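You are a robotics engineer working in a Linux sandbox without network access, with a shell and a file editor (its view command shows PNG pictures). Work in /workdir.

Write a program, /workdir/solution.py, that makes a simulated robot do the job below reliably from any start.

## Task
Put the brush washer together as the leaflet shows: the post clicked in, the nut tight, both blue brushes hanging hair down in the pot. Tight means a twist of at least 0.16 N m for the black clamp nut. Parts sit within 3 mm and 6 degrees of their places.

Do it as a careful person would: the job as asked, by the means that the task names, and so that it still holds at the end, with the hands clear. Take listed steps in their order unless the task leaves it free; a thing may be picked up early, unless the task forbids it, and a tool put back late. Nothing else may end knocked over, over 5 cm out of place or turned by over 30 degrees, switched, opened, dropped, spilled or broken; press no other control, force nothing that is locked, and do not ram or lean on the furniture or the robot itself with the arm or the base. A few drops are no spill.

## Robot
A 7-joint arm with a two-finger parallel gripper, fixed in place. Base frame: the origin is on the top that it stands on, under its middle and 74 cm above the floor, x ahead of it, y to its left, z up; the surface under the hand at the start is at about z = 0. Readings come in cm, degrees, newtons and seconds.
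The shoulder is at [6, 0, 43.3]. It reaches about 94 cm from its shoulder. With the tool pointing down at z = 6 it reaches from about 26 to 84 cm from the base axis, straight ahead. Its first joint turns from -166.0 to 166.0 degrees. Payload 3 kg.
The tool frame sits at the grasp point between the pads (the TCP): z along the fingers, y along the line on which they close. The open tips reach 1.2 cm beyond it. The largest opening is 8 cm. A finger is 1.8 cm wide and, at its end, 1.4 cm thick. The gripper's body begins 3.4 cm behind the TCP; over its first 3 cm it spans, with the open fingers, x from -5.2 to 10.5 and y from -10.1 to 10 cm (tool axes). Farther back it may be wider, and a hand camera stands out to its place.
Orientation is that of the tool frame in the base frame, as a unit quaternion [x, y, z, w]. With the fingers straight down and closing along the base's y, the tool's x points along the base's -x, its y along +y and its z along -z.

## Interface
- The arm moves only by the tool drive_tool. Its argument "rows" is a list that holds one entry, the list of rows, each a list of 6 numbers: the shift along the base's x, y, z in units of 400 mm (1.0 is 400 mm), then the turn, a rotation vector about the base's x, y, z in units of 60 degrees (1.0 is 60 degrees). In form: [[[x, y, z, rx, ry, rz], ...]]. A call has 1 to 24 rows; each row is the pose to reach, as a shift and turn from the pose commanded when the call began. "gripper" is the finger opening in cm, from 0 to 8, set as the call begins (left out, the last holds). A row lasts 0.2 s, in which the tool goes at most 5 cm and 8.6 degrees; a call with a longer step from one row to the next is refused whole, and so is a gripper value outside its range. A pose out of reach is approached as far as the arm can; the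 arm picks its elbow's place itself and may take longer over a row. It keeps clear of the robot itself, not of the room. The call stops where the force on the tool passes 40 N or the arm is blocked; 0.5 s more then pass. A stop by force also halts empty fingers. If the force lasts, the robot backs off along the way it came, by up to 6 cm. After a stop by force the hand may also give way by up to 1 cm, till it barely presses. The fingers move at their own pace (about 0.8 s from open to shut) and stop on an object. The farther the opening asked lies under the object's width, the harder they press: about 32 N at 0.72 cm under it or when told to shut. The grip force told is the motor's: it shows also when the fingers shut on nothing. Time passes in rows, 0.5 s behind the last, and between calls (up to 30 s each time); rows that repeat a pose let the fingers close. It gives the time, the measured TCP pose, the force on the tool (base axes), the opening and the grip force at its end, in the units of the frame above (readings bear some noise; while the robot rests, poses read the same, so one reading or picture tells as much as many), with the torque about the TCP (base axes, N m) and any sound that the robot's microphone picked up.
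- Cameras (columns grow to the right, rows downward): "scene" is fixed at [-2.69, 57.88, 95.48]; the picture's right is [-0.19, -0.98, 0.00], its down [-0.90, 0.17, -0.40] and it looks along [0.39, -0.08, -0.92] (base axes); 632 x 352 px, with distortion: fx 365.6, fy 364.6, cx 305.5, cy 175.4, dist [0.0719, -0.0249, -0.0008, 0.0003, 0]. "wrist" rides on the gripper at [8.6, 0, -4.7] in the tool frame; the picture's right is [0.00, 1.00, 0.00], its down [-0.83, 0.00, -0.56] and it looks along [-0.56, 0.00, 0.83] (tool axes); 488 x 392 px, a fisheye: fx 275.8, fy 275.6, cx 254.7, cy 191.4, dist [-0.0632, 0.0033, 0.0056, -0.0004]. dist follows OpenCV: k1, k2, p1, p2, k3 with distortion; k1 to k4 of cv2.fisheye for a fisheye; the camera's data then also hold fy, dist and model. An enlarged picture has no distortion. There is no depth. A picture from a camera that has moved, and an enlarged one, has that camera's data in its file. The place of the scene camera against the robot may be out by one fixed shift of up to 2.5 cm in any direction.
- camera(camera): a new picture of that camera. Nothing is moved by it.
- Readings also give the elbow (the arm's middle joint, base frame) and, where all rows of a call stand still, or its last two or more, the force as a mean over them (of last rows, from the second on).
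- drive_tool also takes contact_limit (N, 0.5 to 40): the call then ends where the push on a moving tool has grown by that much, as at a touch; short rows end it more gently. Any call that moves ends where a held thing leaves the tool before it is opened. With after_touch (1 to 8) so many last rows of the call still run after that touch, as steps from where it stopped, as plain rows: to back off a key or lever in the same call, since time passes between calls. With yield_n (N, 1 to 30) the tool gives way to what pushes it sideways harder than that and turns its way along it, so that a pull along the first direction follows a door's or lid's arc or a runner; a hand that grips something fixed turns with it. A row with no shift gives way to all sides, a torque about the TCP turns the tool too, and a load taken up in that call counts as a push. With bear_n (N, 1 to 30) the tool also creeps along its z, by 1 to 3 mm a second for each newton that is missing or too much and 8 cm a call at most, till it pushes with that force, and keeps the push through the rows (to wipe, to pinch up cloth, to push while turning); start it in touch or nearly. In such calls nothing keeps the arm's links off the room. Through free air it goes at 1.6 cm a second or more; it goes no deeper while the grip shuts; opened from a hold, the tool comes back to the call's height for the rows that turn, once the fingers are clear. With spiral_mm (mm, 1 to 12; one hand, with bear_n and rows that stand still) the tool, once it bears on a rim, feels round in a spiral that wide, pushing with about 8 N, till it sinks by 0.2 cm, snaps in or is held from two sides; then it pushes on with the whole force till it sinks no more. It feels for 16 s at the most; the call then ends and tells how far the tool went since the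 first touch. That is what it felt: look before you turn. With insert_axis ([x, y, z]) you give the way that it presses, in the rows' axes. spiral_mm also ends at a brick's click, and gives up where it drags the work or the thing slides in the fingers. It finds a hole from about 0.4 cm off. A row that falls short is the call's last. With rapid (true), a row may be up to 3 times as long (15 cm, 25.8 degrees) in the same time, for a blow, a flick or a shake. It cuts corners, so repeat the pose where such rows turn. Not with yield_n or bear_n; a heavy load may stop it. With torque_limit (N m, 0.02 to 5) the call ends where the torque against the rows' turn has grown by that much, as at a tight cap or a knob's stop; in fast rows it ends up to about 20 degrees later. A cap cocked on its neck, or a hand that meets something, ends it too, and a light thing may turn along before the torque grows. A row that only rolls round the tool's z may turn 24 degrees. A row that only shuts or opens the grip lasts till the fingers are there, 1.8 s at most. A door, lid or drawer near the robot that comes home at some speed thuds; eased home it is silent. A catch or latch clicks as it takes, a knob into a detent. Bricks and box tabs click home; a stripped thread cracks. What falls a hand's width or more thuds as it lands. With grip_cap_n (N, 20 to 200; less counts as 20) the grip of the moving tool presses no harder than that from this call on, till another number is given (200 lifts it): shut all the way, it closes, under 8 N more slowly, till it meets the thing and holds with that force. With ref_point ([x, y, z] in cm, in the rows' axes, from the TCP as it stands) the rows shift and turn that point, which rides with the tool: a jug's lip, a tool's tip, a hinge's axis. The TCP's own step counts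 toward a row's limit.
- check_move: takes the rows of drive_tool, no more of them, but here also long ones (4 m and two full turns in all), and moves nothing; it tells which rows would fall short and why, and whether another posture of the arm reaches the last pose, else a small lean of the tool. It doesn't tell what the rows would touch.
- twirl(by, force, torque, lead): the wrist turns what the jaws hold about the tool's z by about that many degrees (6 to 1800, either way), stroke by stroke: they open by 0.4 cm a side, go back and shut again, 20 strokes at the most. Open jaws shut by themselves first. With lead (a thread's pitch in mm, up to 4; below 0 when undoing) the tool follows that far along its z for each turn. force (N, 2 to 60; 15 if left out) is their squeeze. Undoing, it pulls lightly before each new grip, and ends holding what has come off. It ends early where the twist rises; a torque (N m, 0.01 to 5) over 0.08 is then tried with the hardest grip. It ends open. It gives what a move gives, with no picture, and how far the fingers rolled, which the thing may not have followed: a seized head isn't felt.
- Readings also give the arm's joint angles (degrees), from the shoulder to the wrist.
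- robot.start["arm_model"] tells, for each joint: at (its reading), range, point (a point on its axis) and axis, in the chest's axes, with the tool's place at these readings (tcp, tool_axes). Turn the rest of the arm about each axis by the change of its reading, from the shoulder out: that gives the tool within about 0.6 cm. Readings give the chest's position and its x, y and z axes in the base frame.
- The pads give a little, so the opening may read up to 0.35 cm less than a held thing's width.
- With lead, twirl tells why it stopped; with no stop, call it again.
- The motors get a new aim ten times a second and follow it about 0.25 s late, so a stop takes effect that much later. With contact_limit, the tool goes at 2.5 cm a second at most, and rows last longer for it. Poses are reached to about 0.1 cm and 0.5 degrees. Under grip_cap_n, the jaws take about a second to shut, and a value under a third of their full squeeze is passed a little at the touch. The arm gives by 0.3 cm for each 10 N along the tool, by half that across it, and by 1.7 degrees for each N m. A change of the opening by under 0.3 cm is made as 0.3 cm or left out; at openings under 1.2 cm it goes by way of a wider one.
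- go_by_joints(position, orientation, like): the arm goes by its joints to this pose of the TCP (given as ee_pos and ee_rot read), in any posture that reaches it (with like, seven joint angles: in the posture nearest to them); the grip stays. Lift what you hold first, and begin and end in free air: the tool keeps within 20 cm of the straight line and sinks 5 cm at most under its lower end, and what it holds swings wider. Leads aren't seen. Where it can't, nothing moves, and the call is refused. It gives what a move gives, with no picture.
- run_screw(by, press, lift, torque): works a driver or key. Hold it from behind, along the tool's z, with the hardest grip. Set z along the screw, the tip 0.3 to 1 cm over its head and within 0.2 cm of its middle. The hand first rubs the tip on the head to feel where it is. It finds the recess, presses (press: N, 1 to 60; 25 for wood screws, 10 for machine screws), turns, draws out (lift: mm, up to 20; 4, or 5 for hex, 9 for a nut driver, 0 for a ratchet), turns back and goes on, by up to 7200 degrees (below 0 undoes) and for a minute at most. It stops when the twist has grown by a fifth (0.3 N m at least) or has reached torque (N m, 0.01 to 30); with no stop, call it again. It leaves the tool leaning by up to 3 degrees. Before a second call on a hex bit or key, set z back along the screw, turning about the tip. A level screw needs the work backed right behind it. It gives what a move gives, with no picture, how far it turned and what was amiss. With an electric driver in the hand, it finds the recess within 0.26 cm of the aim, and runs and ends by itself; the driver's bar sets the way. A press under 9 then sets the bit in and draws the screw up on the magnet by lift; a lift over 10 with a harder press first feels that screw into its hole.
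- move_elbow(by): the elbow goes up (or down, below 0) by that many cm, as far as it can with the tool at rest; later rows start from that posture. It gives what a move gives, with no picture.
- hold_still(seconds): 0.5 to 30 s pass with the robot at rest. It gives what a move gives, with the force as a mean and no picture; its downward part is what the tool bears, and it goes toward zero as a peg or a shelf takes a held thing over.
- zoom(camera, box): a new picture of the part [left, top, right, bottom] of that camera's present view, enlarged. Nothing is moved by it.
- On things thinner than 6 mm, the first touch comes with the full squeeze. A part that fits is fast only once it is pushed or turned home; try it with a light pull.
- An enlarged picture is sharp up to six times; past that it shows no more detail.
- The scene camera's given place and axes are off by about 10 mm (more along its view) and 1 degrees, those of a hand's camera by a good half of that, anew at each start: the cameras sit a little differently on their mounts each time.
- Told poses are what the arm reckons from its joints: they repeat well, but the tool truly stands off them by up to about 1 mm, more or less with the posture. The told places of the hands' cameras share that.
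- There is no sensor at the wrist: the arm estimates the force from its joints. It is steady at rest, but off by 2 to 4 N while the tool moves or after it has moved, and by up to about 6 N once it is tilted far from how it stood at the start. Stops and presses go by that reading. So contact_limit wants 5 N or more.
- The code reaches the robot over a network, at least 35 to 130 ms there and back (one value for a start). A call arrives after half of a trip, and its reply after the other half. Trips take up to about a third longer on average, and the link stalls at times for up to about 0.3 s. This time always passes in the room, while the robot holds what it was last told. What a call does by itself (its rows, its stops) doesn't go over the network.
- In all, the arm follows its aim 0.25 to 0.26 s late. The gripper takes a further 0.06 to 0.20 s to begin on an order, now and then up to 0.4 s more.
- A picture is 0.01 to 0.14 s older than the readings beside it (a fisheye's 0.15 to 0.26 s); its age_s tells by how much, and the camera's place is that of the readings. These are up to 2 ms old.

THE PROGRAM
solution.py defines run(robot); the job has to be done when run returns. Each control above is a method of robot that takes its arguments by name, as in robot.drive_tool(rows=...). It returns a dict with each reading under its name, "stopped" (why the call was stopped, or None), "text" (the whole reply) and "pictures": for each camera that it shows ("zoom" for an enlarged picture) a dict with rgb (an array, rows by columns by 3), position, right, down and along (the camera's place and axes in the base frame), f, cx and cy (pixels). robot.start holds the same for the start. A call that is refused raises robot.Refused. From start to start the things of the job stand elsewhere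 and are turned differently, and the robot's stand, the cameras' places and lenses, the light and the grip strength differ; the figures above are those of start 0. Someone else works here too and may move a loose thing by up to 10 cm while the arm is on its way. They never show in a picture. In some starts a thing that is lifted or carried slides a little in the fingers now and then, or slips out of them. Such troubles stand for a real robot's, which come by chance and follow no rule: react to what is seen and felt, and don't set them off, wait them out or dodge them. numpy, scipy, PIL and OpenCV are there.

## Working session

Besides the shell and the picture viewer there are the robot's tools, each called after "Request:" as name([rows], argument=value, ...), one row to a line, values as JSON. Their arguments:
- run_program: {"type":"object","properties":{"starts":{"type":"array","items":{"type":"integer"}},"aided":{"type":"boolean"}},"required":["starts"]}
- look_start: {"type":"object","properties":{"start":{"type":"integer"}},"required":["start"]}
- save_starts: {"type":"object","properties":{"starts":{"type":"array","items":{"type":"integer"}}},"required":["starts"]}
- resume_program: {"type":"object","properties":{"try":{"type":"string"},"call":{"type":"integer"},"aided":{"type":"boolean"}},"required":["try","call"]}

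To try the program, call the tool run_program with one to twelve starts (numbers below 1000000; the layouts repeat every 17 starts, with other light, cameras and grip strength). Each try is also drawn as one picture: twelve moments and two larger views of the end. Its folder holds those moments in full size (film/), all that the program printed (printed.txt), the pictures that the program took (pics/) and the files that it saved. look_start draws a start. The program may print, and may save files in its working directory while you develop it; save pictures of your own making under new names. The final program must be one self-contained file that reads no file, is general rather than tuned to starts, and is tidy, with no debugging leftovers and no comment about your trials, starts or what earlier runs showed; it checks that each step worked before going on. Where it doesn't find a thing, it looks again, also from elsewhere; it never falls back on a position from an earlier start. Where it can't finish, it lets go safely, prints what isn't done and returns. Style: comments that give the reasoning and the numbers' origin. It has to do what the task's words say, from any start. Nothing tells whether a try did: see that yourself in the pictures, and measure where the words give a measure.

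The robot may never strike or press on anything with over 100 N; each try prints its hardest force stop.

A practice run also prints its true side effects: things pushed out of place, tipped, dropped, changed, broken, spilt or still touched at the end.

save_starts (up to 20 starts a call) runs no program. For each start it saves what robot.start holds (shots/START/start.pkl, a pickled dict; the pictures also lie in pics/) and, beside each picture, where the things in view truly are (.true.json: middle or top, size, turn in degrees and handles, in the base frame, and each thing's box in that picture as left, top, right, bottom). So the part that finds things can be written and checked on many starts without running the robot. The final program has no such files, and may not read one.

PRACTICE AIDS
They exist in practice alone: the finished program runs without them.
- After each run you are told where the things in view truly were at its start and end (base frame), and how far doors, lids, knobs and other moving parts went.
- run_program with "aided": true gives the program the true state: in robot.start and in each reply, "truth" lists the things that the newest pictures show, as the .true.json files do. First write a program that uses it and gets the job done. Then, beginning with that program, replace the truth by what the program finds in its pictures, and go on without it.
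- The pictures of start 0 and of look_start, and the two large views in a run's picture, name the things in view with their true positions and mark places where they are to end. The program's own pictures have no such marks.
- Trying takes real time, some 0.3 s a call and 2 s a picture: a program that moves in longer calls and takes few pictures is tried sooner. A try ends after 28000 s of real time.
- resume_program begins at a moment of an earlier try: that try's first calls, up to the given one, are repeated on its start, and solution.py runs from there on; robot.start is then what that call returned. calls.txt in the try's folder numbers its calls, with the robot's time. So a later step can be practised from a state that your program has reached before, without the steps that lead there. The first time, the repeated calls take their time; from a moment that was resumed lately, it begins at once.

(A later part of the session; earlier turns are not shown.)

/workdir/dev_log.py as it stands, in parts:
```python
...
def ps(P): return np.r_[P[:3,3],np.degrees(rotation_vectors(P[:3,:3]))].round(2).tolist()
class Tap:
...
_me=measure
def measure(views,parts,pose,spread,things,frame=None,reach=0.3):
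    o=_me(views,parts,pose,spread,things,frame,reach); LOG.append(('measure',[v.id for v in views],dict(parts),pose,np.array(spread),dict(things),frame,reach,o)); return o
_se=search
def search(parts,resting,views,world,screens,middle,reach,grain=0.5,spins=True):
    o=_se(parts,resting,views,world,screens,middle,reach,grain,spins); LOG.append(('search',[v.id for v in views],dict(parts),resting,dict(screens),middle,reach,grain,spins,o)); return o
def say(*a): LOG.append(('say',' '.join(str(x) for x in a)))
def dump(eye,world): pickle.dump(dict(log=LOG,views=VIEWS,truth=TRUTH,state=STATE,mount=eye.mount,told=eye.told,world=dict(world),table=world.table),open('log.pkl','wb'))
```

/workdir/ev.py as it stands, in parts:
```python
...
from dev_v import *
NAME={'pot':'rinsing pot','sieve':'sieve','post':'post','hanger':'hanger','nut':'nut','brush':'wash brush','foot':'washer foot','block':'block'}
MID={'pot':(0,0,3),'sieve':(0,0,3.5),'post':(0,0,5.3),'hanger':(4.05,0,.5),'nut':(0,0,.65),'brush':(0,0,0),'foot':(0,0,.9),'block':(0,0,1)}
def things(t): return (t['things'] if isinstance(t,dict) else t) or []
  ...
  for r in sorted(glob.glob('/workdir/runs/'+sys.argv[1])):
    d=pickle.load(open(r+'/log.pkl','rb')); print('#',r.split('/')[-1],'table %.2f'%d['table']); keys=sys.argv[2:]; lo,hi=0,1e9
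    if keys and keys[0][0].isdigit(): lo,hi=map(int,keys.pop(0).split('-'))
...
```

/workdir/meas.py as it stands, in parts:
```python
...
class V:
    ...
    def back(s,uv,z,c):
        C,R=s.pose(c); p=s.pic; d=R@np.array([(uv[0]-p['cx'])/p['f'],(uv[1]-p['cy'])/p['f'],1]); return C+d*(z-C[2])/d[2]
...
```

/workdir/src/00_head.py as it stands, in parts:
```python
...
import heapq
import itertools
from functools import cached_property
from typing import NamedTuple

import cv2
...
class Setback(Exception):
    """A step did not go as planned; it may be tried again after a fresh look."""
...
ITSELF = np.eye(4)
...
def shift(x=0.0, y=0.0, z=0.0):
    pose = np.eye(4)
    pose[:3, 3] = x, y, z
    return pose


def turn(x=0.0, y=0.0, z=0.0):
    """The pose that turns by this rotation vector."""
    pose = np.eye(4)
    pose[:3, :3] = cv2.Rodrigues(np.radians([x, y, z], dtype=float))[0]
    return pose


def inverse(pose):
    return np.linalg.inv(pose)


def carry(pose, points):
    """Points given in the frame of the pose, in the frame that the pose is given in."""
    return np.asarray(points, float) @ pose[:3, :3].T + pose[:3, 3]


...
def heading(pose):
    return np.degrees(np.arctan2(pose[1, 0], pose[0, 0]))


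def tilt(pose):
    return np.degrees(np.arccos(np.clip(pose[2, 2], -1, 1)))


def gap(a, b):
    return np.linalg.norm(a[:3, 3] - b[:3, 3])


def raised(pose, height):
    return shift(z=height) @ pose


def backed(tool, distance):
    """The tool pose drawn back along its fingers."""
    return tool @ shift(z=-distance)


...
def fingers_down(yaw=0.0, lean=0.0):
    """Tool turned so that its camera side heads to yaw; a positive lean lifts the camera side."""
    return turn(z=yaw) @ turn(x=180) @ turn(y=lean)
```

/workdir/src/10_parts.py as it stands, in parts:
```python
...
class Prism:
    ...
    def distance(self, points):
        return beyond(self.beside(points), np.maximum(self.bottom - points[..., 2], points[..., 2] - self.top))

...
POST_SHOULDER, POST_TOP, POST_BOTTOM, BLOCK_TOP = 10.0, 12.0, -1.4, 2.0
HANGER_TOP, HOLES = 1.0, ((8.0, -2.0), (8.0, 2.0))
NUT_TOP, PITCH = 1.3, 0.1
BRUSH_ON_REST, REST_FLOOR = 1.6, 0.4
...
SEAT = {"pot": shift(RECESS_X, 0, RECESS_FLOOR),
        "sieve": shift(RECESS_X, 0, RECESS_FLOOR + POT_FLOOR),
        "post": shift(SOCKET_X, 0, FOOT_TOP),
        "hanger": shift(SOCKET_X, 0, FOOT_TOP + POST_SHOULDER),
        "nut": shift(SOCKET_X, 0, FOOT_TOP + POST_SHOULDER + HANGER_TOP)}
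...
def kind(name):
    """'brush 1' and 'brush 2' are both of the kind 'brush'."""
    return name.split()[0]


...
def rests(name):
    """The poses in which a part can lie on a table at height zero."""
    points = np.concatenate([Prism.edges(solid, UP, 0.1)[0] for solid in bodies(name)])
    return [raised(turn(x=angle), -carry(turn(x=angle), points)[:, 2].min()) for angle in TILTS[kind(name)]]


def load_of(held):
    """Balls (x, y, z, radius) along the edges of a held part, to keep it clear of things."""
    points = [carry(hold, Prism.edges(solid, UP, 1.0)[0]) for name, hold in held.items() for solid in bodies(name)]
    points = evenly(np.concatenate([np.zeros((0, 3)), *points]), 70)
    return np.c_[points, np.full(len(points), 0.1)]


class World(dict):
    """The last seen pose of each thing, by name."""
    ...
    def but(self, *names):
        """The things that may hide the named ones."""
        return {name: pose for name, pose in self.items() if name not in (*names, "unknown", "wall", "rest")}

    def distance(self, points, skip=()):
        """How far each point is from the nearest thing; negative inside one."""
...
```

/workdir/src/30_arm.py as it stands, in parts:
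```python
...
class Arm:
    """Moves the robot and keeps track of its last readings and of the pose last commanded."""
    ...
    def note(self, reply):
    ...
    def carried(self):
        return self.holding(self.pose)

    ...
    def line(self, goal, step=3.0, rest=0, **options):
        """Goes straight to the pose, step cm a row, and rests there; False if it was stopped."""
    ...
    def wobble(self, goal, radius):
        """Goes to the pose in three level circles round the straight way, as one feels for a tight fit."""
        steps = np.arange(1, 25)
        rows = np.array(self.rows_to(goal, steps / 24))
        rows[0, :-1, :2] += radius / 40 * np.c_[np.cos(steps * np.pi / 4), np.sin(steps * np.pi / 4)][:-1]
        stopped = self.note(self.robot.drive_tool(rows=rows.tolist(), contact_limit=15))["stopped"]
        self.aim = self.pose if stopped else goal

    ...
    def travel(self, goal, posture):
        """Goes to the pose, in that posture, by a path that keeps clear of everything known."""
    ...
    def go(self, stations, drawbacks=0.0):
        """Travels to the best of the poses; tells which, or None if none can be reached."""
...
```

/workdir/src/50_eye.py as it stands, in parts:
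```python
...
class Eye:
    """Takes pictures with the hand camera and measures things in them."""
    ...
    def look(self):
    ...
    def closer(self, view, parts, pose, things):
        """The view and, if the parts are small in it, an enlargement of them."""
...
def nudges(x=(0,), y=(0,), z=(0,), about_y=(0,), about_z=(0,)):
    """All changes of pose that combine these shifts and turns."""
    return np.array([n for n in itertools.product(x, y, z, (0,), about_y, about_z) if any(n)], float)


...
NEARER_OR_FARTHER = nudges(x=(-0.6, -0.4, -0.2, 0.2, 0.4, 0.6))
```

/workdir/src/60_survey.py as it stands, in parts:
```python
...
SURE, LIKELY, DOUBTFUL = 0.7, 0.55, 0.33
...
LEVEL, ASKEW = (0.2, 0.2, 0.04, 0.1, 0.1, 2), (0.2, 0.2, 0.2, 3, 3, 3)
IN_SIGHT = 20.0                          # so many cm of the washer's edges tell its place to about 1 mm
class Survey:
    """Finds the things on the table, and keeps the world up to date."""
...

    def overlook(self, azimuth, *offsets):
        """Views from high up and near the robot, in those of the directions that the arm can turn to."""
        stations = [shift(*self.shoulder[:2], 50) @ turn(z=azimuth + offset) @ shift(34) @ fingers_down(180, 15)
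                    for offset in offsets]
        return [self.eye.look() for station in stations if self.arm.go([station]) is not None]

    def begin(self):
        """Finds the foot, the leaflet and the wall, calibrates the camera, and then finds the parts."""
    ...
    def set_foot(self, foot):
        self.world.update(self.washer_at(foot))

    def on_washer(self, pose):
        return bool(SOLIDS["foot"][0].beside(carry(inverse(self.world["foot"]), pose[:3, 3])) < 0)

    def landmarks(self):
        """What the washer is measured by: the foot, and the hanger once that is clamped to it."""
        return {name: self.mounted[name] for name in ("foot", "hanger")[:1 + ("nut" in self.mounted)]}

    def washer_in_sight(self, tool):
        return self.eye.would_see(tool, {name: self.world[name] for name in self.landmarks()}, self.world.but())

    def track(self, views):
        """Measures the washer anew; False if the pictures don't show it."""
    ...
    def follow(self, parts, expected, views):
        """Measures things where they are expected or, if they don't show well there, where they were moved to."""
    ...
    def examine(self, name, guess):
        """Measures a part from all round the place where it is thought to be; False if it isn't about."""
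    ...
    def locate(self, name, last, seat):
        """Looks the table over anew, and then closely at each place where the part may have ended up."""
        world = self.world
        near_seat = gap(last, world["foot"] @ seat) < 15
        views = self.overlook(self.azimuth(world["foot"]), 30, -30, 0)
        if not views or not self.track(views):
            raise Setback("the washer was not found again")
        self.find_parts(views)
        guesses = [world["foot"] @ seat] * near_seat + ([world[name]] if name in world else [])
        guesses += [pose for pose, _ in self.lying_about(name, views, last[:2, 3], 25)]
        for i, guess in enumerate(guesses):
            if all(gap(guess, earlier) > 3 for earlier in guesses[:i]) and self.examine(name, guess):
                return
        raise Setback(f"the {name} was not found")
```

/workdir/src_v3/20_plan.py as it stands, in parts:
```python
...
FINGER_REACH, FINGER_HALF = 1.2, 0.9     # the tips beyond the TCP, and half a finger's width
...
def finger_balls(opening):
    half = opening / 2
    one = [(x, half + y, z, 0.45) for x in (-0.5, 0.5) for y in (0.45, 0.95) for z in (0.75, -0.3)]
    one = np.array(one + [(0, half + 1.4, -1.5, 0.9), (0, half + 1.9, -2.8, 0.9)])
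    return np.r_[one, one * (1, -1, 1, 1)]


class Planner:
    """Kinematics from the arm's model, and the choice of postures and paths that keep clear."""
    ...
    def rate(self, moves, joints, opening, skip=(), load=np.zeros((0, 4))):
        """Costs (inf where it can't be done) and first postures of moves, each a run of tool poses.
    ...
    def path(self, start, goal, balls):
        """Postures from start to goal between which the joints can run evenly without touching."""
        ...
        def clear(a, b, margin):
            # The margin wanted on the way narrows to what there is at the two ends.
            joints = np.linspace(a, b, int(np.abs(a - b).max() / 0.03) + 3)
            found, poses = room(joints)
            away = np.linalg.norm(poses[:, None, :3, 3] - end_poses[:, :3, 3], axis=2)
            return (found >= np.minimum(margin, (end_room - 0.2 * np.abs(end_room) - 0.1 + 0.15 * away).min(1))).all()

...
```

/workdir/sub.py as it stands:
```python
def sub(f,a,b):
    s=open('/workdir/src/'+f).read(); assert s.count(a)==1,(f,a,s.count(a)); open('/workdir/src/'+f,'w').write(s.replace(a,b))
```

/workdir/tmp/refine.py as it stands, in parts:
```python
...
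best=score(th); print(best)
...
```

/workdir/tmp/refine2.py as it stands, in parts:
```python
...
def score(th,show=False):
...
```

```bash
cd /workdir; cat > src/70_job.py <<'E'
# ---------------------------------------------------------------- handling the parts

class Handling(NamedTuple):
    """How a kind of part is gripped and set in."""
    spot: tuple                          # where the TCP goes, in the part's frame
    spins: tuple                         # turns of the hand about the part's axis that grip it alike
    leans: tuple                         # and its leans about the closing line; large ones serve a fallen part
    opening: float                       # of the fingers, before and after the grip
    width: float                         # as the fingers read it when it is held
    entry: float                         # how far above its seat it first meets the other parts
    slack: float                         # how far above its seat it may come to a stop once it is in
    catch: float                         # how far beside its seat it still finds its way in
    swing: float                         # how far it is apt to swing in the fingers between two looks
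    sides: tuple = (0.0,)                # how far beside the spot the fingers close


def either_way(*angles):
    return tuple(sorted({*angles, *(-angle for angle in angles)}))


HANDLING = {
    # The pot is wider than the fingers open, so it is taken by its wall.
    "pot": Handling((0, 0, 4.2), ANY_SPIN, either_way(0, 15), 3.0, 0.4, 0.8, 0.4, 0.15, 2, (3.98, -3.98)),
    "sieve": Handling((0, 0, 6.1), ANY_SPIN, either_way(0, 15, 30, 42, 66, 75), 3.0, 1.3, 5.8, 0.5, 0.2, 2),
    "post": Handling((0, 0, 9.25), (0, 90, 180, 270), either_way(0, 15, 30, 45, 60, 75), 4.0, 1.6, 1.4, 0.6, 0.2, 2),
    # The hanger's sides are parallel at its wide end only, far from its centre of weight.
    "hanger": Handling((7.95, 0, 1.0), (0, 180), either_way(0, 10, 20, 30), 8.0, 6.35, 2.0, 0.4, 0.1, 8),
    # The nut slides over the stud's end till its thread bears, about 0.7 above its seat.
    "nut": Handling((0, 0, 1.55), ANY_SPIN, either_way(0, 15, 30, 45, 135), 5.0, 2.7, 1.1, 0.92, 0.11, 1),
    # A brush is taken across its collar; the hand then lies nearly level when the brush hangs.
    "brush": Handling((0, 0, 1.6), tuple(range(0, 360, 15)), (75, 82, 90, 105, -65, -75, -90, -105),
                      3.0, 1.25, 8.5, 0.8, 0.2, 4),
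}
ORDER = ("pot", "sieve", "post", "hanger", "nut", "brush 1", "brush 2")
WASHER = ("foot", "pot", "sieve", "post", "hanger")      # what the fingers come close to at a seat
STANDOFF = 9.0                           # the hand looks at a part from this far back
HOVER = 3.0                              # a carried part clears what it is to enter by this much
TOUCH = 7.0                              # a touch, clear of the 4 N that the force errs by in motion
TWIST = 0.3                              # N m: the 0.16 asked for, and the 0.12 that the reading errs by
ATTEMPTS = 10                            # for each part
# Till the nut clamps it, the hanger droops as far as the play of its square hole lets it.
DROOP = shift(0.8) @ turn(y=6) @ shift(-0.8)
# Spots on a honeycomb, from the middle outwards; each point between them is within 1 of one.
PROBES = sorted(((1.5 * (a + b / 2), 1.3 * b) for a in range(-2, 3) for b in range(-2, 3) if abs(a + b) < 3),
                key=lambda spot: np.hypot(*spot))


class Job:
    def __init__(self, robot):
        self.robot, self.world = robot, World()
        self.planner = Planner(robot.start, self.world)
        self.arm = Arm(robot, self.planner)
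        self.eye = Eye(robot, self.arm)
        self.survey = Survey(self.arm, self.eye, self.world)
        self.mounted = self.survey.mounted
        self.unfastened = {"post", "nut"}
        self.origin = None               # where the held part was taken from
        self.bias = ITSELF               # what the pictures err by on the held part, in the tool frame
        self.shown = 0.0                 # the share of its edges that showed when it was gripped

    # ---- planning

    def seat(self, name):
        """The part's place in the foot's frame."""
        if kind(name) != "brush":
            return SEAT[name]
        holes = [self.mounted["hanger"] @ shift(x, y, HANGER_TOP) for x, y in HOLES]
        holes = [at for at in holes if all(gap(at, other) > 2 for other in self.mounted.values())]
        # The hole farther from the robot is filled first, while no other brush stands in the way.
        return max(holes, key=lambda at: gap(self.world["foot"] @ at, shift(*self.planner.shoulder)))

    def seats(self, name):
        """The seat, in all the turns that the part fits it in."""
        spins = (0,) if name == "hanger" else HANDLING[kind(name)].spins
        return [self.seat(name) @ turn(z=spin) for spin in spins]

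    def spare_places(self, name, resting):
        """Poses for the part on a free spot of the table, between the places where things first stood."""
        ground = self.survey.ground
        spots = np.array([a + (b - a) * part for a in ground for b in ground for part in (0.25, 0.5)])
        room = self.world.distance(spots, ("table", name))
        # The arm is most at ease about 50 cm from its shoulder.
        ease = np.minimum(room, 14) - 0.3 * np.abs(np.linalg.norm((spots - self.planner.shoulder)[:, :2], axis=1) - 50)
        return [shift(*spots[ease.argmax()]) @ turn(z=yaw) @ resting @ turn(z=spin)
                for yaw in ANY_SPIN for spin in (HANDLING[kind(name)].spins if tilt(resting) > 1 else (0,))]

    def grips(self, name):
        """The tool poses that would grip the part where it is, from above and clear of what it lies on."""
        how, pose = HANDLING[kind(name)], self.world[name]
        tips = [(x, y, FINGER_REACH) for x in (-FINGER_HALF, FINGER_HALF) for y in (-how.width / 2, how.width / 2)]
        tools = [pose @ shift(*how.spot) @ turn(z=spin) @ shift(y=side) @ fingers_down(0, lean)
                 for spin in how.spins for side in how.sides for lean in how.leans]
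        floor = self.world.table + 0.15 + REST_FLOOR * (kind(name) == "brush" and pose[2, 3] > self.world.table + 1.2)
        return [raised(tool, max(floor - carry(tool, tips)[:, 2].min(), 0))
                for tool in tools if tool[2, 2] < -0.6 and abs(tool[2, 1]) < 0.3]

    def ways_in(self, name, hold, places, joints):
        """Rates the hand's moves above each of the places, down to it and back from it.

        Gives the cost, index and first posture of the best."""
        how, goals = HANDLING[kind(name)], places @ inverse(hold)
        # The fingers have to open sideways.
        level = np.flatnonzero(np.abs(goals[:, 2, 1]) < np.abs(goals[:, 2, 1]).min() + 0.1)
        ways = [[raised(goal, how.entry + HOVER), goal, backed(goal, STANDOFF)] for goal in goals[level]]
        costs, postures = self.planner.rate(ways, joints, how.opening, (*WASHER, "block", "rest"), load_of({name: hold}))
        return costs.min(), level[costs.argmin()], postures[costs.argmin()]

    def plan(self, name, places):
        """The grip and the posture that best serve both to take the part and to set it in one of the places."""
        how, world = HANDLING[kind(name)], self.world
        tools, beside = self.grips(name), (name, "block", "rest") + WASHER * self.survey.on_washer(world[name])
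        if not tools:
            return None
        costs, postures = self.planner.rate([[backed(tool, STANDOFF), tool, raised(tool, how.entry + HOVER)]
                                             for tool in tools], self.arm.joints, how.opening, beside)
        costs += [8 * (1 + tool[2, 2]) + 5 * abs(tool[2, 1]) for tool in tools]      # upright is best
        pose, options = world.pop(name), []
        for i in np.argsort(costs)[:np.isfinite(costs).sum()]:
            cost = self.ways_in(name, inverse(tools[i]) @ pose, places, postures[i])[0]
            if np.isfinite(cost):
                options.append((costs[i] + cost, i))
            if len(options) == 10:
                break
        world[name] = pose
        say("plan", name, [round(float(c), 1) for c, _ in sorted(options)[:1]], [ps(inverse(pose) @ tools[i]) for _, i in sorted(options)[:1]])
        return (tools[min(options)[1]], postures[min(options)[1]]) if options else None

    # ---- watching

    def sight(self, name):
        """Measures a part from the standoff; gives what it was measured by, and the pictures."""
        world, expected = self.world, self.world[name]
        # The bright steel of the post hardly shows against the table; the block that it stands in does.
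        in_block = name == "post" and "block" in world and gap(expected, raised(world["block"], BLOCK_TOP)) < 0.8
        parts = {"block": shift(z=-BLOCK_TOP), name: ITSELF} if in_block else {name: ITSELF}
        views = self.eye.closer(self.eye.look(), parts, expected, world.but(*parts))
        pose, share = self.survey.follow(parts, expected, views)
        say("sight", name, round(share, 2), ps(inverse(expected) @ pose))
        if share < DOUBTFUL:
            raise Setback(f"the {name} is not where it was")
        world.update({part: pose @ at for part, at in parts.items()})
        if gap(pose, expected) > 2 or pose[:3, 0] @ expected[:3, 0] < 0.98:
            raise Setback(f"the {name} has moved")
        return parts, views

    def hold_in(self, view):
        """The held part as it should show, in the tool frame, and the sharpest picture of it."""
        parts = {name: self.bias @ hold for name, hold in self.arm.held.items()}
        return parts, self.eye.closer(view, parts, view.tool, self.world.but())[-1:]

    def learn_bias(self, view):
        """Before the gripped part is lifted, whatever else the picture shows of it is the picture's error."""
        self.bias = ITSELF
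        parts, views = self.hold_in(view)
        pose, self.shown = measure(views, parts, view.tool, (0.1, 0.1, 0.1, 0.5, 0.7, 0.7), self.world.but(),
                                   view.tool, 0.2)
        self.bias = inverse(view.tool) @ pose
        say("bias", round(self.shown, 2), ps(self.bias))

    def check_hold(self, view):
        """Corrects the held part's pose if it has moved in the fingers by more than the pictures err."""
        (name, hold), = self.arm.held.items()
        (parts, views), tool, swing = self.hold_in(view), view.tool, HANDLING[kind(name)].swing
        # The fingers let it slide downwards and swing about their closing line.  Only a brush is
        # turned over in the air, so that it may have slid another way before.
        frame = tool @ turn(y=np.degrees(np.arctan2(-tool[2, 0], -tool[2, 2])))
        sideways = (0, -0.35, 0.35) if kind(name) == "brush" else (0,)
        rivals = nudges(x=sideways, z=(0, 0.35, 0.7, 1.05), about_y=np.arange(-(swing // 4), swing // 4 + 1) * 4)
        pose, share = measure(views, parts, tool, (0.02 + 0.4 * max(sideways), 0.03, 0.2, 0.4, swing / 3, 0.4),
                              self.world.but(), frame, 0.2, rivals)
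        seen = inverse(self.bias) @ inverse(tool) @ pose @ parts[name]
        say("hold", name, round(self.shown, 2), round(share, 2), self.arm.width, ps(seen @ inverse(hold)))
        points = load_of({name: ITSELF})[:, :3]
        moved = np.linalg.norm(carry(seen, points) - carry(hold, points), axis=1).max()
        if moved > 0.15 and share > max(0.7 * self.shown, DOUBTFUL):
            say("slip", name, ps(seen @ inverse(hold)))
            self.arm.held[name] = seen

    def observe(self):
        """Checks the hold and, if enough of it is in sight, the washer's place."""
        world, view, foot = self.world, self.eye.look(), self.world["foot"]
        self.check_hold(view)
        if self.survey.washer_in_sight(view.tool) > IN_SIGHT:
            parts = self.survey.landmarks()
            found = self.survey.track(self.eye.closer(view, parts, foot, world.but(*parts) | self.arm.carried))
            if not found or gap(world["foot"], foot) > 1.5:
                raise Setback("the washer is not where it was")

    def is_in(self, name, place, tolerance):
        """Whether the held part has come down into the place."""
        x, y, z = (self.arm.carried[name] - place)[:3, 3]
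        say("miss", name, round(np.hypot(x, y), 2), round(z, 2))
        return np.hypot(x, y) < tolerance and -0.5 < z < HANDLING[kind(name)].slack

    def sits(self, name):
        """Whether the part, as last measured, is in its seat, with a margin to the 3 mm and 6 degrees asked for."""
        place = self.world["foot"] @ self.seat(name) @ (DROOP if name == "hanger" else ITSELF)
        # Only the sieve is free to stand off its middle; the others, once in, can't be far from it.
        return (name not in self.unfastened and tilt(inverse(place) @ self.world[name]) < 4.5
                and gap(place, self.world[name]) < (0.22 if name == "sieve" else 0.35))

    # ---- taking

    def take(self, name, tool, posture):
        how, arm, world = HANDLING[kind(name)], self.arm, self.world
        grip = inverse(world[name]) @ tool
        arm.grip(how.opening)
        arm.travel(backed(tool, STANDOFF), posture)
        parts, views = self.sight(name)
        tool = world[name] @ grip
        if not (arm.line(backed(tool, 5), contact_limit=TOUCH) and arm.line(backed(tool, 0.4), 0.4, contact_limit=TOUCH)):
            raise Setback(f"the hand met something on its way to the {name}")
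        # A second look from so much nearer tells depth from place, and shows that the part is still there.
        others = world.but(*parts)
        near = self.eye.closer(self.eye.look(), parts, world[name], others)
        pose, share = measure(views + near, parts, world[name], LEVEL, others, rivals=NEARER_OR_FARTHER)
        still = measure(near, parts, pose, (0.03,) * 6, others, reach=0.05)[1]
        say("near", name, round(share, 2), round(still, 2), ps(inverse(world[name]) @ pose))
        if min(share, still) < DOUBTFUL:
            raise Setback(f"the {name} is not between the fingers")
        world[name] = pose
        arm.aim = arm.pose
        if not arm.line(pose @ grip, 0.15, rest=1, contact_limit=TOUCH):
            arm.line(backed(arm.pose, 0.1))
        # Closing, the fingers centre the part between them and square it; the rest stays as it was.
        x, _, z = (inverse(arm.pose) @ pose @ grip)[:3, 3]
        width = arm.grip(0)
        say("width", name, width, arm.force)
        if abs(width - how.width) > 0.25:
            arm.grip(how.opening)
            raise Setback(f"the fingers closed to {width:.1f} cm on the {name}")
        self.origin = world.pop(name)
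        arm.held = {name: shift(x, 0, z) @ inverse(grip)}
        self.learn_bias(self.eye.look())

    def lift(self, name):
        """Lifts the held part straight up, unless it is in free air already."""
        arm = self.arm
        if self.world.distance(carry(arm.pose, arm.load[:, :3])).min() < HOVER - 0.5:
            if not arm.line(raised(arm.aim, HANDLING[kind(name)].entry + HOVER), 0.8, contact_limit=3 * TOUCH):
                raise Setback(f"the {name} is caught on something")
            self.check_hold(self.eye.look())

    def fetch(self, name):
        """Grips the part so that it can be mounted; if no grip serves, it is first laid down more handily."""
        for _ in range(3):
            if name not in self.world:
                raise Setback(f"the {name} was not found")
            if plan := self.plan(name, self.world["foot"] @ self.seats(name)):
                return self.take(name, *plan)
            for resting in rests(name)[:2]:
                places = self.spare_places(name, resting)
                if plan := self.plan(name, places):
                    self.take(name, *plan)
                    self.set_aside(name, places)
                    break
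            else:
                break
        raise Setback(f"the {name} can't be gripped where it is")

    # ---- setting down

    def way_to(self, name, places):
        """Which of the places the held part is best brought to, and the hand's pose and posture above it."""
        hold = self.arm.held[name]
        cost, choice, posture = self.ways_in(name, hold, places, self.arm.joints)
        if np.isinf(cost):
            raise Setback(f"the {name} can't be brought to its place as it is held")
        return choice, raised(places[choice] @ inverse(hold), HANDLING[kind(name)].entry + HOVER), posture

    def vantage(self, above, posture):
        """A pose and posture near the given ones, from which the hand and its load leave the washer in sight."""
        tools = [shift(*carry(turn(z=azimuth), (out, 0, up))) @ above
                 for azimuth in ANY_SPIN for out in (7, 13) for up in (-7, 0, 6)]
        costs, postures = self.planner.rate([[tool] for tool in tools], posture, self.arm.width,
                                            load=self.arm.load + (0, 0, 0, 2))
        for i in np.flatnonzero(np.isfinite(costs)):
            seen = self.survey.washer_in_sight(tools[i])
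            costs[i] += 0.1 * gap(tools[i], above) - 0.15 * min(seen, 50) if seen > IN_SIGHT + 3 else np.inf
        say("vantage", round(costs.min(), 1), (tools[costs.argmin()] - above)[:3, 3].round(), self.survey.washer_in_sight(tools[costs.argmin()]))
        return (tools[costs.argmin()], postures[costs.argmin()]) if np.isfinite(costs.min()) else (above, posture)

    def settle(self, name, place):
        """Sets the held part down from above the place, which is a function since the washer may shift.

        Where it meets a rim it is lifted and tried beside: rubbing round would drag the washer along."""
        how, arm = HANDLING[kind(name)], self.arm

        def goal(height, x=0.0, y=0.0):
            return shift(x * how.catch, y * how.catch, height) @ place() @ inverse(arm.held[name])

        # It stops once on the way, since a part that has slid in the fingers comes down sooner.
        arm.line(goal(how.entry + 1.2), 1.0, rest=1, contact_limit=2 * TOUCH)
        self.observe()
        # Steering from where the hand truly stands takes out what the arm falls short by.
        arm.aim = arm.pose
        for probe in PROBES:
            arm.line(goal(how.entry + 0.3, *probe), 1.0, rest=1, contact_limit=2 * TOUCH)
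            if name == "hanger":
                # It swings up in the fingers before a touch is felt, so its square hole has to catch by itself.
                if arm.line(goal(1.1, *probe), 0.15, contact_limit=TOUCH):
                    arm.wobble(goal(0.35, *probe), 0.17)
                    say("wobble", arm.reply["stopped"], arm.force)
            touched = not arm.line(goal(-0.2 if name == "hanger" else -0.6, *probe), 0.15, contact_limit=TOUCH)
            say("lower", touched, round(arm.pose[2, 3] - goal(0)[2, 3], 2), ps(inverse(goal(0)) @ arm.pose), arm.force)
            # The long parts may give way in the fingers, so the hand's height alone proves nothing for them.
            if how.swing > 2:
                self.observe()
            if self.is_in(name, place(), 0.8):
                return
            if not touched or name == "hanger":
                break
            arm.line(raised(arm.pose, goal(how.entry + 0.3)[2, 3] - arm.pose[2, 3]), 0.5)
            self.check_hold(self.eye.look())
        raise Setback(f"the {name} did not go into its place")

    def insert(self, name):
        """Carries the held part to the washer and sets it in."""
        arm, world, seats = self.arm, self.world, self.seats(name)
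        self.lift(name)
        choice, above, posture = self.way_to(name, world["foot"] @ seats)
        hidden = self.survey.washer_in_sight(above) < IN_SIGHT + 3
        arm.travel(*(self.vantage(above, posture) if hidden else (above, posture)))
        self.observe()
        if hidden:
            arm.travel(above, posture)
            self.check_hold(self.eye.look())
        self.settle(name, lambda: world["foot"] @ seats[choice])

    def set_aside(self, name, places):
        """Puts the held part down in one of the places."""
        self.lift(name)
        choice, above, posture = self.way_to(name, places)
        self.arm.travel(above, posture)
        self.check_hold(self.eye.look())
        self.settle(name, lambda: places[choice])
        self.world.update(self.arm.carried)
        self.let_go(name)

    def let_go(self, name):
        arm = self.arm
        arm.held = {}
        arm.grip(max(arm.opening, HANDLING[kind(name)].opening))
        arm.line(backed(arm.aim, STANDOFF), 1.5, contact_limit=2 * TOUCH)

    # ---- fastening

    def press_home(self):
        """Presses the post down ever harder, till it clicks."""
        arm = self.arm
        touch, resting = arm.aim, arm.force[2]
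        # The arm gives by 0.3 cm for each 10 N, and the click takes 25 N at the most.
        for depth in np.arange(0.3, 2.6, 0.15):
            if "snap" in arm.heard or arm.force[2] - resting > 30 or not arm.line(raised(touch, -depth), 0.1, rest=2):
                break
        say("press", arm.heard.strip(), arm.force, round(depth, 2))
        arm.line(raised(arm.aim, arm.pose[2, 3] - arm.aim[2, 3]), 0.2)
        if "snap" not in arm.heard:
            raise Setback("the post did not click in")

    def tighten(self):
        """Screws down the nut that sits on the stud, with the hand upright."""
        arm, how = self.arm, HANDLING["nut"]
        upright = shift(*carry(arm.pose @ arm.held.pop("nut"), how.spot)) @ fingers_down(heading(arm.pose))
        if tilt(inverse(upright) @ arm.pose) > 2 or gap(upright, arm.pose) > 0.2:
            arm.grip(how.opening)
            arm.line(upright, 0.5, rest=1)
        seated = carry(self.world["foot"] @ SEAT["nut"], how.spot)[2]
        # It has six turns to go, and one call of the twirl makes at least two.
        for _ in range(6):
            reply = arm.note(self.robot.twirl(by=1800, force=15, torque=TWIST, lead=10 * PITCH))
            arm.aim = arm.pose
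            say("twirl", reply["fingers rolled"], reply["stopped"], round(arm.pose[2, 3] - seated, 2), ps(inverse(upright) @ arm.pose))
            if reply["stopped"] and "twist" not in reply["stopped"]:
                raise Setback(f"the nut could not be turned ({reply['stopped']})")
            if reply["stopped"] and arm.pose[2, 3] < seated + 0.55:
                return
            if arm.pose[2, 3] < seated - 0.3:
                break
        raise Setback("the nut did not come tight")

    # ---- the whole

    def assemble(self, name):
        """Brings the part from wherever it is to its seat, fastens it and lets it go."""
        if not self.arm.held:
            self.fetch(name)
        # A post or nut that is in already may be fast there, and is not pulled at.
        if name not in ("post", "nut") or not self.is_in(name, self.world["foot"] @ self.seat(name), 0.5):
            self.insert(name)
        if name == "post":
            self.press_home()
        if name == "nut":
            self.tighten()
        self.unfastened.discard(name)
        self.let_go(name)

    def confirm(self, name):
        """Counts the part as mounted if it is seen, from all round, to sit in its seat."""
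        seat = self.seat(name) @ (DROOP if name == "hanger" else ITSELF)
        if not (self.survey.examine(name, self.world["foot"] @ seat) and self.sits(name)):
            raise Setback(f"the {name} does not sit as it should")
        # The nut has drawn the hanger level, and turned it as far as the play of its square hole allows.
        if name == "nut":
            self.mounted["hanger"] = SEAT["hanger"]
            if self.survey.examine("hanger", self.world["foot"] @ SEAT["hanger"]):
                self.mounted["hanger"] = inverse(self.world["foot"]) @ self.world["hanger"]
        self.mounted[name] = inverse(self.world["foot"]) @ self.world[name]
        self.survey.set_foot(self.world["foot"])

    def recover(self, name, attempt):
        """A part in the hand is tried twice more and then put back.  With the hand empty, it is looked for anew."""
        if self.arm.held and attempt % 3 == 0:
            self.set_aside(name, [self.origin])
        if not self.arm.held:
            last = self.world.get(name, self.arm.pose)
            self.let_go(name)
            self.survey.locate(name, last, self.seat(name))

    def mount(self, name, attempt):
        if attempt:
            self.recover(name, attempt)
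        if not (attempt and name in self.world and self.sits(name)):
            self.assemble(name)
        self.confirm(name)
        # A brush that hung there before may have been jolted out.
        for other in [other for other in self.mounted if other != name and kind(other) == kind(name)]:
            del self.mounted[other]
            self.confirm(other)

    def carry_out(self):
        """Works through the steps, each as often as it needs, till all are done or one has no attempts left."""
        attempts = Counter()
        while todo := ["table"] * (not self.survey.ground) + [name for name in ORDER if name not in self.mounted]:
            step = todo[0]
            if attempts[step] == ATTEMPTS:
                return
            say("==", step, attempts[step])
            try:
                if step == "table":
                    self.survey.begin()
                else:
                    self.mount(step, attempts[step])
            except Setback as setback:
                print(f"Setback: {setback}.")
                say("setback", setback)
            attempts[step] += 1

    def withdraw(self):
        """Puts down whatever is still held, and takes the hand well clear."""
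        for name in list(self.arm.held):
            with suppress(Setback):
                self.set_aside(name, [self.origin])
        for name in list(self.arm.held):
            # Failing that, it is lowered till it rests on whatever is below.
            with suppress(Setback):
                self.arm.line(raised(self.arm.aim, self.world.table - self.arm.aim[2, 3]), 0.4, contact_limit=TOUCH)
            self.let_go(name)
        with suppress(Setback):
            self.survey.overlook(self.survey.azimuth(self.arm.pose), 0)


def run(robot):
    job = Job(robot)
    try:
        job.carry_out()
    except robot.Refused as refusal:
        print(f"The robot refused a call: {refusal}")
    finally:
        job.withdraw()
    left = [name for name in ORDER if name not in job.mounted]
    print(f"Not done: {', '.join(left)} not mounted." if left else "The brush washer is put together.")
E
python - <<'E'
import sys; sys.path.insert(0,'/workdir')
from sub import sub
sub('00_head.py','import itertools\n','import itertools\nfrom collections import Counter\nfrom contextlib import suppress\n')
sub('10_parts.py','raised(turn(x=angle), -carry(turn(x=angle), points)[:, 2].min())','raised(turn(x=angle), -carry(turn(x=angle), points)[:, 2].min(initial=0))')
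sub('60_survey.py','''        near_seat = gap(last, world["foot"] @ seat) < 15
''','''        near_seat = self.on_washer(last)
''')
s=open('/workdir/dev_log.py').read()
s=s.replace('''def measure(views,parts,pose,spread,things,frame=None,reach=0.3):
    o=_me(views,parts,pose,spread,things,frame,reach);''','''def measure(views,parts,pose,spread,things,frame=None,reach=0.3,rivals=()):
    o=_me(views,parts,pose,spread,things,frame,reach,rivals);''')
s=s.replace('''def search(parts,resting,views,world,screens,middle,reach,grain=0.5,spins=True):
    o=_se(parts,resting,views,world,screens,middle,reach,grain,spins);''','''def search(parts,resting,views,world,screens,middle,reach,grain=0.5):
    spins=None; o=_se(parts,resting,views,world,screens,middle,reach,grain);''')
open('/workdir/dev_log.py','w').write(s)
open('/workdir/dev_run_job.py','w').write('''_run=run; _ji=Job.__init__
def _j(s,robot): _ji(s,robot); robot.job=s
Job.__init__=_j
def run(robot):
    robot=Tap(robot); t0=time.process_time()
    try: _run(robot)
    except Exception as e: say(traceback.format_exc()); print(repr(e))
    say('cpu',round(time.process_time()-t0)); dump(robot.job.eye,robot.job.world)
''')
E
sh mk.sh; grep -n "np.eye(4)" src/*.py
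```

```text
src/00_head.py:32:ITSELF = np.eye(4)
src/00_head.py:37:    pose = np.eye(4)
src/00_head.py:44:    pose = np.eye(4)
src/10_parts.py:200:        super().__init__(robot=np.eye(4))
src/20_plan.py:41:        pose = np.tile(np.eye(4), (count, 1, 1))
src/45_find.py:122:        pose, score = search({"foot": np.eye(4)}, np.eye(4), [view], world, {}, foot[:2, 3], 12)
```

```bash
cd /workdir; python - <<'E'
import sys; sys.path.insert(0,'/workdir')
from sub import sub
sub('45_find.py','search({"foot": np.eye(4)}, np.eye(4), [view]','search({"foot": ITSELF}, ITSELF, [view]')
sub('10_parts.py','robot=np.eye(4)','robot=ITSELF')
sub('70_job.py',', 0.8, contact_limit=3 * TOUCH):',', 0.8):')
sub('70_job.py','''        self.world.update(self.arm.carried)
        self.let_go(name)

    def let_go(self, name):
        arm = self.arm
        arm.held = {}
        arm.grip(max(arm.opening, HANDLING[kind(name)].opening))
        arm.line(backed(arm.aim, STANDOFF), 1.5, contact_limit=2 * TOUCH)
''','''        self.let_go(name)

    def let_go(self, name):
        """Opens the fingers and, if they are close to anything, draws them straight back."""
        arm = self.arm
        self.world.update(arm.carried)
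        arm.held = {}
        arm.grip(max(arm.opening, HANDLING[kind(name)].opening))
        if self.planner.room(arm.pose[None], finger_balls(arm.width))[0] < HOVER:
            arm.line(backed(arm.aim, STANDOFF), 1.5)
''')
sub('70_job.py','''        if name == "nut":
            self.mounted["hanger"] = SEAT["hanger"]
            if self.survey.examine("hanger", self.world["foot"] @ SEAT["hanger"]):
                self.mounted["hanger"] = inverse(self.world["foot"]) @ self.world["hanger"]
''','''        if name == "nut":
            self.mounted["hanger"] = SEAT["hanger"]
            if self.survey.examine("hanger", self.world["foot"] @ SEAT["hanger"]):
                self.mounted["hanger"] = inverse(self.world["foot"]) @ self.world["hanger"]
            if tilt(self.mounted["hanger"]) > 3:
                self.unfastened.add(name)
                raise Setback("the nut does not clamp the hanger")
''')
sub('70_job.py','''        for name in list(self.arm.held):
            with suppress(Setback):
                self.set_aside(name, [self.origin])
        for name in list(self.arm.held):
            # Failing that, it is lowered till it rests on whatever is below.
            with suppress(Setback):
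                self.arm.line(raised(self.arm.aim, self.world.table - self.arm.aim[2, 3]), 0.4, contact_limit=TOUCH)
            self.let_go(name)
        with suppress(Setback):
            self.survey.overlook(self.survey.azimuth(self.arm.pose), 0)
''','''        arm, anyway = self.arm, suppress(Setback, self.robot.Refused)
        for name in list(arm.held):
            with anyway:
                self.set_aside(name, [self.origin])
        for name in list(arm.held):
            # Failing that, it is lowered till it rests on whatever is below.
            with anyway:
                arm.line(raised(arm.aim, self.world.table - arm.aim[2, 3]), 0.4, contact_limit=TOUCH)
                self.let_go(name)
        with anyway:
            arm.go([self.survey.high_up(self.survey.azimuth(arm.pose) + offset) for offset in (0, 30, -30)])
''')
sub('60_survey.py','''    def overlook(self, azimuth, *offsets):
        """Views from high up and near the robot, in those of the directions that the arm can turn to."""
        stations = [shift(*self.shoulder[:2], 50) @ turn(z=azimuth + offset) @ shift(34) @ fingers_down(180, 15)
                    for offset in offsets]
        return [self.eye.look() for station in stations if self.arm.go([station]) is not None]
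''','''    def high_up(self, azimuth):
        """The hand's pose near the robot from which its camera overlooks the table in that direction."""
        return shift(*self.shoulder[:2], 50) @ turn(z=azimuth) @ shift(34) @ fingers_down(180, 15)

    def overlook(self, azimuth, *offsets):
        """Views from high up, in those of the directions that the arm can turn to."""
        return [self.eye.look() for offset in offsets if self.arm.go([self.high_up(azimuth + offset)]) is not None]
''')
E
cat > score.py <<'E'
# score.py 'RUNglob': true end state from the logs of aided runs
import sys; sys.path.insert(0,'.')
from ev import *
for r in sorted(glob.glob('runs/'+sys.argv[1])):
    try: d=pickle.load(open(r+'/log.pkl','rb'))
    except Exception as e: print(r,'no log'); continue
    last={}
    for n,t in d['truth']:
        b=[x for x in things(t) if 'wash brush' in x['name']]
        for x in things(t):
            if 'wash brush' not in x['name']: last[x['name']]=x
        if len(b)==2: last['b']=b
    g=lambda k:[x for n,x in last.items() if NAME[k] in n][0]
    S=[e[1] for e in d['log'] if e[0]=='say']; clock=[e[4]['clock'] for e in d['log'] if e[0]=='call' and 'clock' in e[4]][-1]
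    o=''; bad=False
    if last:
      ft=g('foot'); yaw=ft['yaw']+180*(np.cos(np.radians(ft['yaw']-heading(d['world']['foot'])))<0); F=shift(*ft['centre'][:2],0)@turn(z=yaw)
      for k in('pot','sieve','post','hanger','nut'):
        x=g(k); e=np.linalg.norm(carry(inverse(F@SEAT[k]),x['centre'])-MID[k]); o+=f" {k[:3]} {e:.2f}"+('/%d'%x['tilt'] if x['tilt'] else ''); bad|=e>.3 or x['tilt']>5
      o+=' y%d'%((g('hanger')['yaw']-yaw+90)%180-90)
      for x in last.get('b',[]):
        e=min(np.linalg.norm(carry(inverse(F@SEAT['hanger']),x['centre'])-(a,b,1)) for a,b in HOLES); o+=f' b {e:.2f}'+('/%d'%x['tilt'] if x['tilt'] else ''); bad|=e>.55 or x['tilt']>5
    print(r[5:].replace('start',''),'BAD' if bad else 'ok ',o,'%ds'%clock,S[-1],'|',' ; '.join(s[8:60] for s in S if s.startswith('setback')),'|',' '.join(s.split()[1] for s in S if s.startswith('slip')))
E
sh mk.sh; python score.py '017*'
```

```text
017_100 ok   pot 0.09 sie 0.09 pos 0.05 han 0.10 nut 0.07 y-1 b 0.11 b 0.27 602s confirm brush 2 0.86 [0.01, 0.02, 0.07, 0.01, -0.0, 0.0] | the washer is not where it was | post brush brush
017_101 BAD  pot 0.12 sie 0.25 pos 0.07 han 0.25 nut 0.08 y3 b 17.49/97 b 0.36 1001s confirm brush 2 0.8 [-0.2, 0.18, -0.04, 0.05, 0.06, 0.01] | the sieve slipped out of the fingers ; the washer is not where it was ; the washer is not where it was ; the washer is not where it was ; the post stopped 1.4 cm above its place and 0.1 cm b ; the post stopped 1.3 cm above its place and 0.1 cm b ; the post stopped 1.3 cm above its place and 0.2 cm b | hanger brush
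017_102 BAD  pot 0.05 sie 0.35 pos 0.02 han 0.03 nut 0.05 y-1 b 0.08 b 0.06 662s confirm brush 2 0.82 [-0.1, 0.08, 0.09, -0.1, 0.07, 0.0] | the brush 1 stopped 8.6 cm above its place and 0.2 c ; the brush 1 stopped 8.5 cm above its place and 0.3 c | nut brush brush brush brush
017_103 ok   pot 0.11 sie 0.03 pos 0.05 han 0.06 nut 0.07 y-1 b 0.18 b 0.22 626s confirm brush 2 0.89 [-0.05, -0.05, 0.07, 0.01, -0.08, -0.01] | the sieve slipped out of the fingers ; the sieve is not between the fingers | 
017_104 BAD  pot 0.77/7 sie 0.92/7 pos 1.79/7 han 1.60/13 nut 2.68/7 y0 b 20.30/90 b 24.04/90 361s Traceback (most recent call last):
  File "solution.py", line 1564, in run
    try: job.assemble()
         ~~~~~~~~~~~~^^
  File "solution.py", line 1528, in assemble
    self.persist(step, f"the {name} could not be mounted")
    ~~~~~~~~~~~~^^^^^^^^^^^^^^^^^^^^^^^^^^^^^^^^^^^^^^^^^^
  File "solution.py", line 1518, in persist
    raise Setback(failure)
<run_path>.Setback: the nut could not be mounted
 | the washer is not where it was ; the nut slipped out of the fingers ; the foot was not found again ; the foot was not found again ; the foot was not found again ; the foot was not found again ; the foot was not found again ; the foot was not found again ; the foot was not found again | hanger
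017_105 ok   pot 0.17 sie 0.09 pos 0.07 han 0.10 nut 0.08 y-1 b 0.23 b 0.27 553s confirm brush 2 0.82 [0.04, -0.01, 0.04, 0.08, 0.03, -0.01] |  | hanger
017_106 ok   pot 0.16 sie 0.07 pos 0.06 han 0.07 nut 0.08 y-1 b 0.12 b 0.09 561s confirm brush 2 0.86 [-0.03, 0.04, -0.0, -0.04, 0.09, 0.0] |  | brush brush
017_107 BAD  pot 0.12 sie 0.32 pos 0.04 han 0.06 nut 0.07 y-1 b 0.04 b 0.18 571s confirm brush 2 0.87 [-0.01, 0.02, 0.03, -0.08, -0.02, -0.01] |  | 
017_108 ok   pot 0.05 sie 0.17 pos 0.03 han 0.03 nut 0.06 y-1 b 0.19 b 0.04 736s confirm brush 2 0.85 [0.02, -0.03, 0.03, 0.01, 0.02, 0.0] | the arm refused its way (it found no way there; noth ; the washer is not where it was ; the washer is not where it was ; the washer is not where it was ; the washer is not where it was | hanger brush brush
017_109 ok   pot 0.06 sie 0.06 pos 0.09 han 0.07 nut 0.10 y0 b 0.18 b 0.07 695s confirm brush 2 0.89 [0.04, -0.04, 0.07, 0.13, -0.14, -0.0] | the nut is not between the fingers | hanger brush
017_110 BAD  pot 0.07 sie 0.23 pos 0.06 han 0.08 nut 0.08 y-1 b 1.55/10 b 0.22 609s confirm brush 2 0.49 [-0.07, 0.07, -0.03, 0.52, -0.09, -0.0] |  | hanger brush brush brush brush brush brush
017_111 BAD  pot 0.08 sie 0.16 pos 0.08 han 0.08 nut 0.10 y-1 b 0.24/13 b 8.41/2 893s Traceback (most recent call last):
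  File "solution.py", line 1564, in run
    try: job.assemble()
         ~~~~~~~~~~~~^^
  File "solution.py", line 1528, in assemble
    self.persist(step, f"the {name} could not be mounted")
    ~~~~~~~~~~~~^^^^^^^^^^^^^^^^^^^^^^^^^^^^^^^^^^^^^^^^^^
  File "solution.py", line 1518, in persist
    raise Setback(failure)
<run_path>.Setback: the brush 1 could not be mounted
 | the washer is not where it was ; the washer is not where it was ; the washer is not where it was ; the washer is not where it was ; the washer is not where it was ; the washer is not where it was ; the washer is not where it was ; the brush 1 stopped 8.4 cm above its place and 0.2 c ; the brush 1 stopped 8.4 cm above its place and 0.1 c | hanger brush brush brush brush
```

Request:
run_program(starts=[101,104,110,111], aided=true)

```text
start 101: the program ran to its end; ended at 621 s after 472 calls; force stops 13, the hardest at 50 N; side effects: none; picture: runs/019_start101/film.png
truly, at the start (base frame, cm): brush washer foot middle [55.5, 22.2, 0.9], turned 97.0 degrees; steel rinsing pot middle [54.1, 41.5, 3.0], turned 26.0 degrees; rinsing sieve middle [87.6, 23.1, 3.5], turned 155.0 degrees; red brush hanger middle [30.4, 37.8, 0.5], turned -37.0 degrees; blue wash brush middle [70.9, 35.1, 1.6], turned 90.0 degrees; blue wash brush middle [70.9, 39.9, 1.6], turned 90.0 degrees; square washer post middle [39.3, 19.9, 7.3], turned -35.0 degrees; black clamp nut middle [30.1, 13.9, 0.7], turned -50.0 degrees; small peg block middle [39.3, 19.9, 1.0], turned -35.0 degrees; double brush rest middle [71.5, 37.5, 0.8], turned 0.0 degrees
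truly, at the end (base frame, cm): brush washer foot middle [55.5, 22.2, 0.9], turned 97.0 degrees; steel rinsing pot middle [55.3, 24.7, 4.0], turned 3.0 degrees; rinsing sieve middle [55.2, 24.9, 4.9], turned 164.0 degrees; red brush hanger middle [30.4, 37.8, 0.5], turned -37.0 degrees; blue wash brush middle [70.9, 35.1, 1.6], turned 90.0 degrees; blue wash brush middle [70.9, 39.9, 1.6], turned 90.0 degrees; square washer post middle [41.5, 28.0, 0.8], turned 133.0 degrees; black clamp nut middle [30.1, 13.9, 0.7], turned -50.0 degrees
Setback: the sieve is not between the fingers.
Setback: the post did not click in.
Setback: the post did not go into its place.
Setback: the post did not go into its place.
Setback: the post did not go into its place.
Setback: the post did not go into its place.
Setback: the post did not go into its place.
Setback: the post did not go into its place.
Setback: the post did not go into its place.
Setback: the post did not go into its place.
Setback: the post did not go into its place.
Not done: post, hanger, nut, brush 1, brush 2 not mounted.

start 104: the program ran to its end; ended at 701 s after 432 calls; force stops 0; side effects: none; picture: runs/019_start104/film.png
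truly, at the start (base frame, cm): brush washer foot middle [19.4, 47.7, 0.9], turned 38.0 degrees; steel rinsing pot middle [38.8, 45.3, 3.0], turned 27.0 degrees; rinsing sieve middle [44.6, 73.1, 3.5], turned 58.0 degrees; red brush hanger middle [-11.5, 36.5, 0.5], turned 20.0 degrees; blue wash brush middle [18.7, 65.6, 1.6], turned 115.0 degrees; blue wash brush middle [16.7, 70.0, 1.6], turned 115.0 degrees; square washer post middle [10.3, 36.0, 7.3], turned 16.0 degrees; black clamp nut middle [12.2, 54.1, 0.7], turned -77.0 degrees; leaflet middle [-15.6, 57.9, 13.3], turned 43.0 degrees; small peg block middle [10.3, 36.0, 1.0], turned 16.0 degrees; double brush rest middle [18.2, 68.1, 0.8], turned 25.0 degrees
truly, at the end (base frame, cm): brush washer foot middle [19.4, 47.7, 0.9], turned 38.0 degrees; steel rinsing pot middle [21.4, 49.3, 4.0], turned 35.0 degrees; rinsing sieve middle [21.3, 49.2, 4.9], turned -174.0 degrees; red brush hanger middle [18.2, 46.8, 12.3], turned 37.0 degrees; blue wash brush middle [20.2, 50.7, 12.8], turned -158.0 degrees; blue wash brush middle [22.5, 47.7, 12.8], turned 128.0 degrees; square washer post middle [15.0, 44.4, 7.1], turned 38.0 degrees; black clamp nut middle [15.0, 44.4, 13.5], turned -106.0 degrees
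The brush washer is put together.

start 110: the program ran to its end; ended at 815 s after 451 calls; force stops 0; side effects: none; picture: runs/019_start110/film.png
truly, at the start (base frame, cm): brush washer foot middle [29.3, 51.1, 0.9], turned -166.0 degrees; steel rinsing pot middle [6.4, 46.6, 3.0], turned -93.0 degrees; rinsing sieve middle [55.6, 35.0, 3.5], turned 65.0 degrees; red brush hanger middle [35.4, 73.3, 0.5], turned -106.0 degrees; blue wash brush middle [29.4, 30.0, 1.6], turned 21.0 degrees; blue wash brush middle [33.9, 31.7, 1.6], turned 21.0 degrees; square washer post middle [17.6, 66.8, 7.3], turned -83.0 degrees; black clamp nut middle [13.8, 56.4, 0.7], turned -100.0 degrees; small peg block middle [17.6, 66.8, 1.0], turned -83.0 degrees
truly, at the end (base frame, cm): brush washer foot middle [29.3, 51.1, 0.9], turned -166.0 degrees; steel rinsing pot middle [26.9, 50.6, 4.0], turned -107.0 degrees; rinsing sieve middle [26.9, 50.5, 4.9], turned 108.0 degrees; red brush hanger middle [30.7, 51.5, 12.3], turned -167.0 degrees; blue wash brush middle [27.3, 48.8, 12.8], turned 117.0 degrees; blue wash brush middle [26.3, 52.6, 12.8], turned 13.0 degrees; square washer post middle [34.6, 52.5, 7.1], turned -76.0 degrees; black clamp nut middle [34.6, 52.5, 13.5], turned -139.0 degrees
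The brush washer is put together.

start 111: the program ran to its end; ended at 693 s after 432 calls; force stops 0; side effects: none; picture: runs/019_start111/film.png
truly, at the start (base frame, cm): brush washer foot middle [49.2, 24.0, 0.9], turned -7.0 degrees; steel rinsing pot middle [64.1, 4.8, 3.0], turned -165.0 degrees; rinsing sieve middle [81.9, 7.0, 3.5], turned -5.0 degrees; red brush hanger middle [18.8, 24.4, 0.5], turned -32.0 degrees; blue wash brush middle [66.5, 36.1, 1.6], turned 69.0 degrees; blue wash brush middle [68.2, 40.6, 1.6], turned 69.0 degrees; square washer post middle [32.9, 19.4, 7.3], turned -21.0 degrees; black clamp nut middle [34.5, 11.2, 0.7], turned -174.0 degrees; leaflet middle [22.4, 46.8, 13.3], turned -1.0 degrees; small peg block middle [32.9, 19.4, 1.0], turned -21.0 degrees
truly, at the end (base frame, cm): brush washer foot middle [49.2, 24.0, 0.9], turned -7.0 degrees; steel rinsing pot middle [51.7, 23.6, 4.0], turned -140.0 degrees; rinsing sieve middle [51.7, 23.7, 4.9], turned 18.0 degrees; red brush hanger middle [47.7, 24.1, 12.3], turned -8.0 degrees; blue wash brush middle [51.9, 25.4, 12.8], turned 137.0 degrees; blue wash brush middle [51.4, 21.6, 12.8], turned 81.0 degrees; square washer post middle [43.8, 24.6, 7.1], turned -7.0 degrees; black clamp nut middle [43.8, 24.6, 13.5], turned -137.0 degrees
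The brush washer is put together.
```

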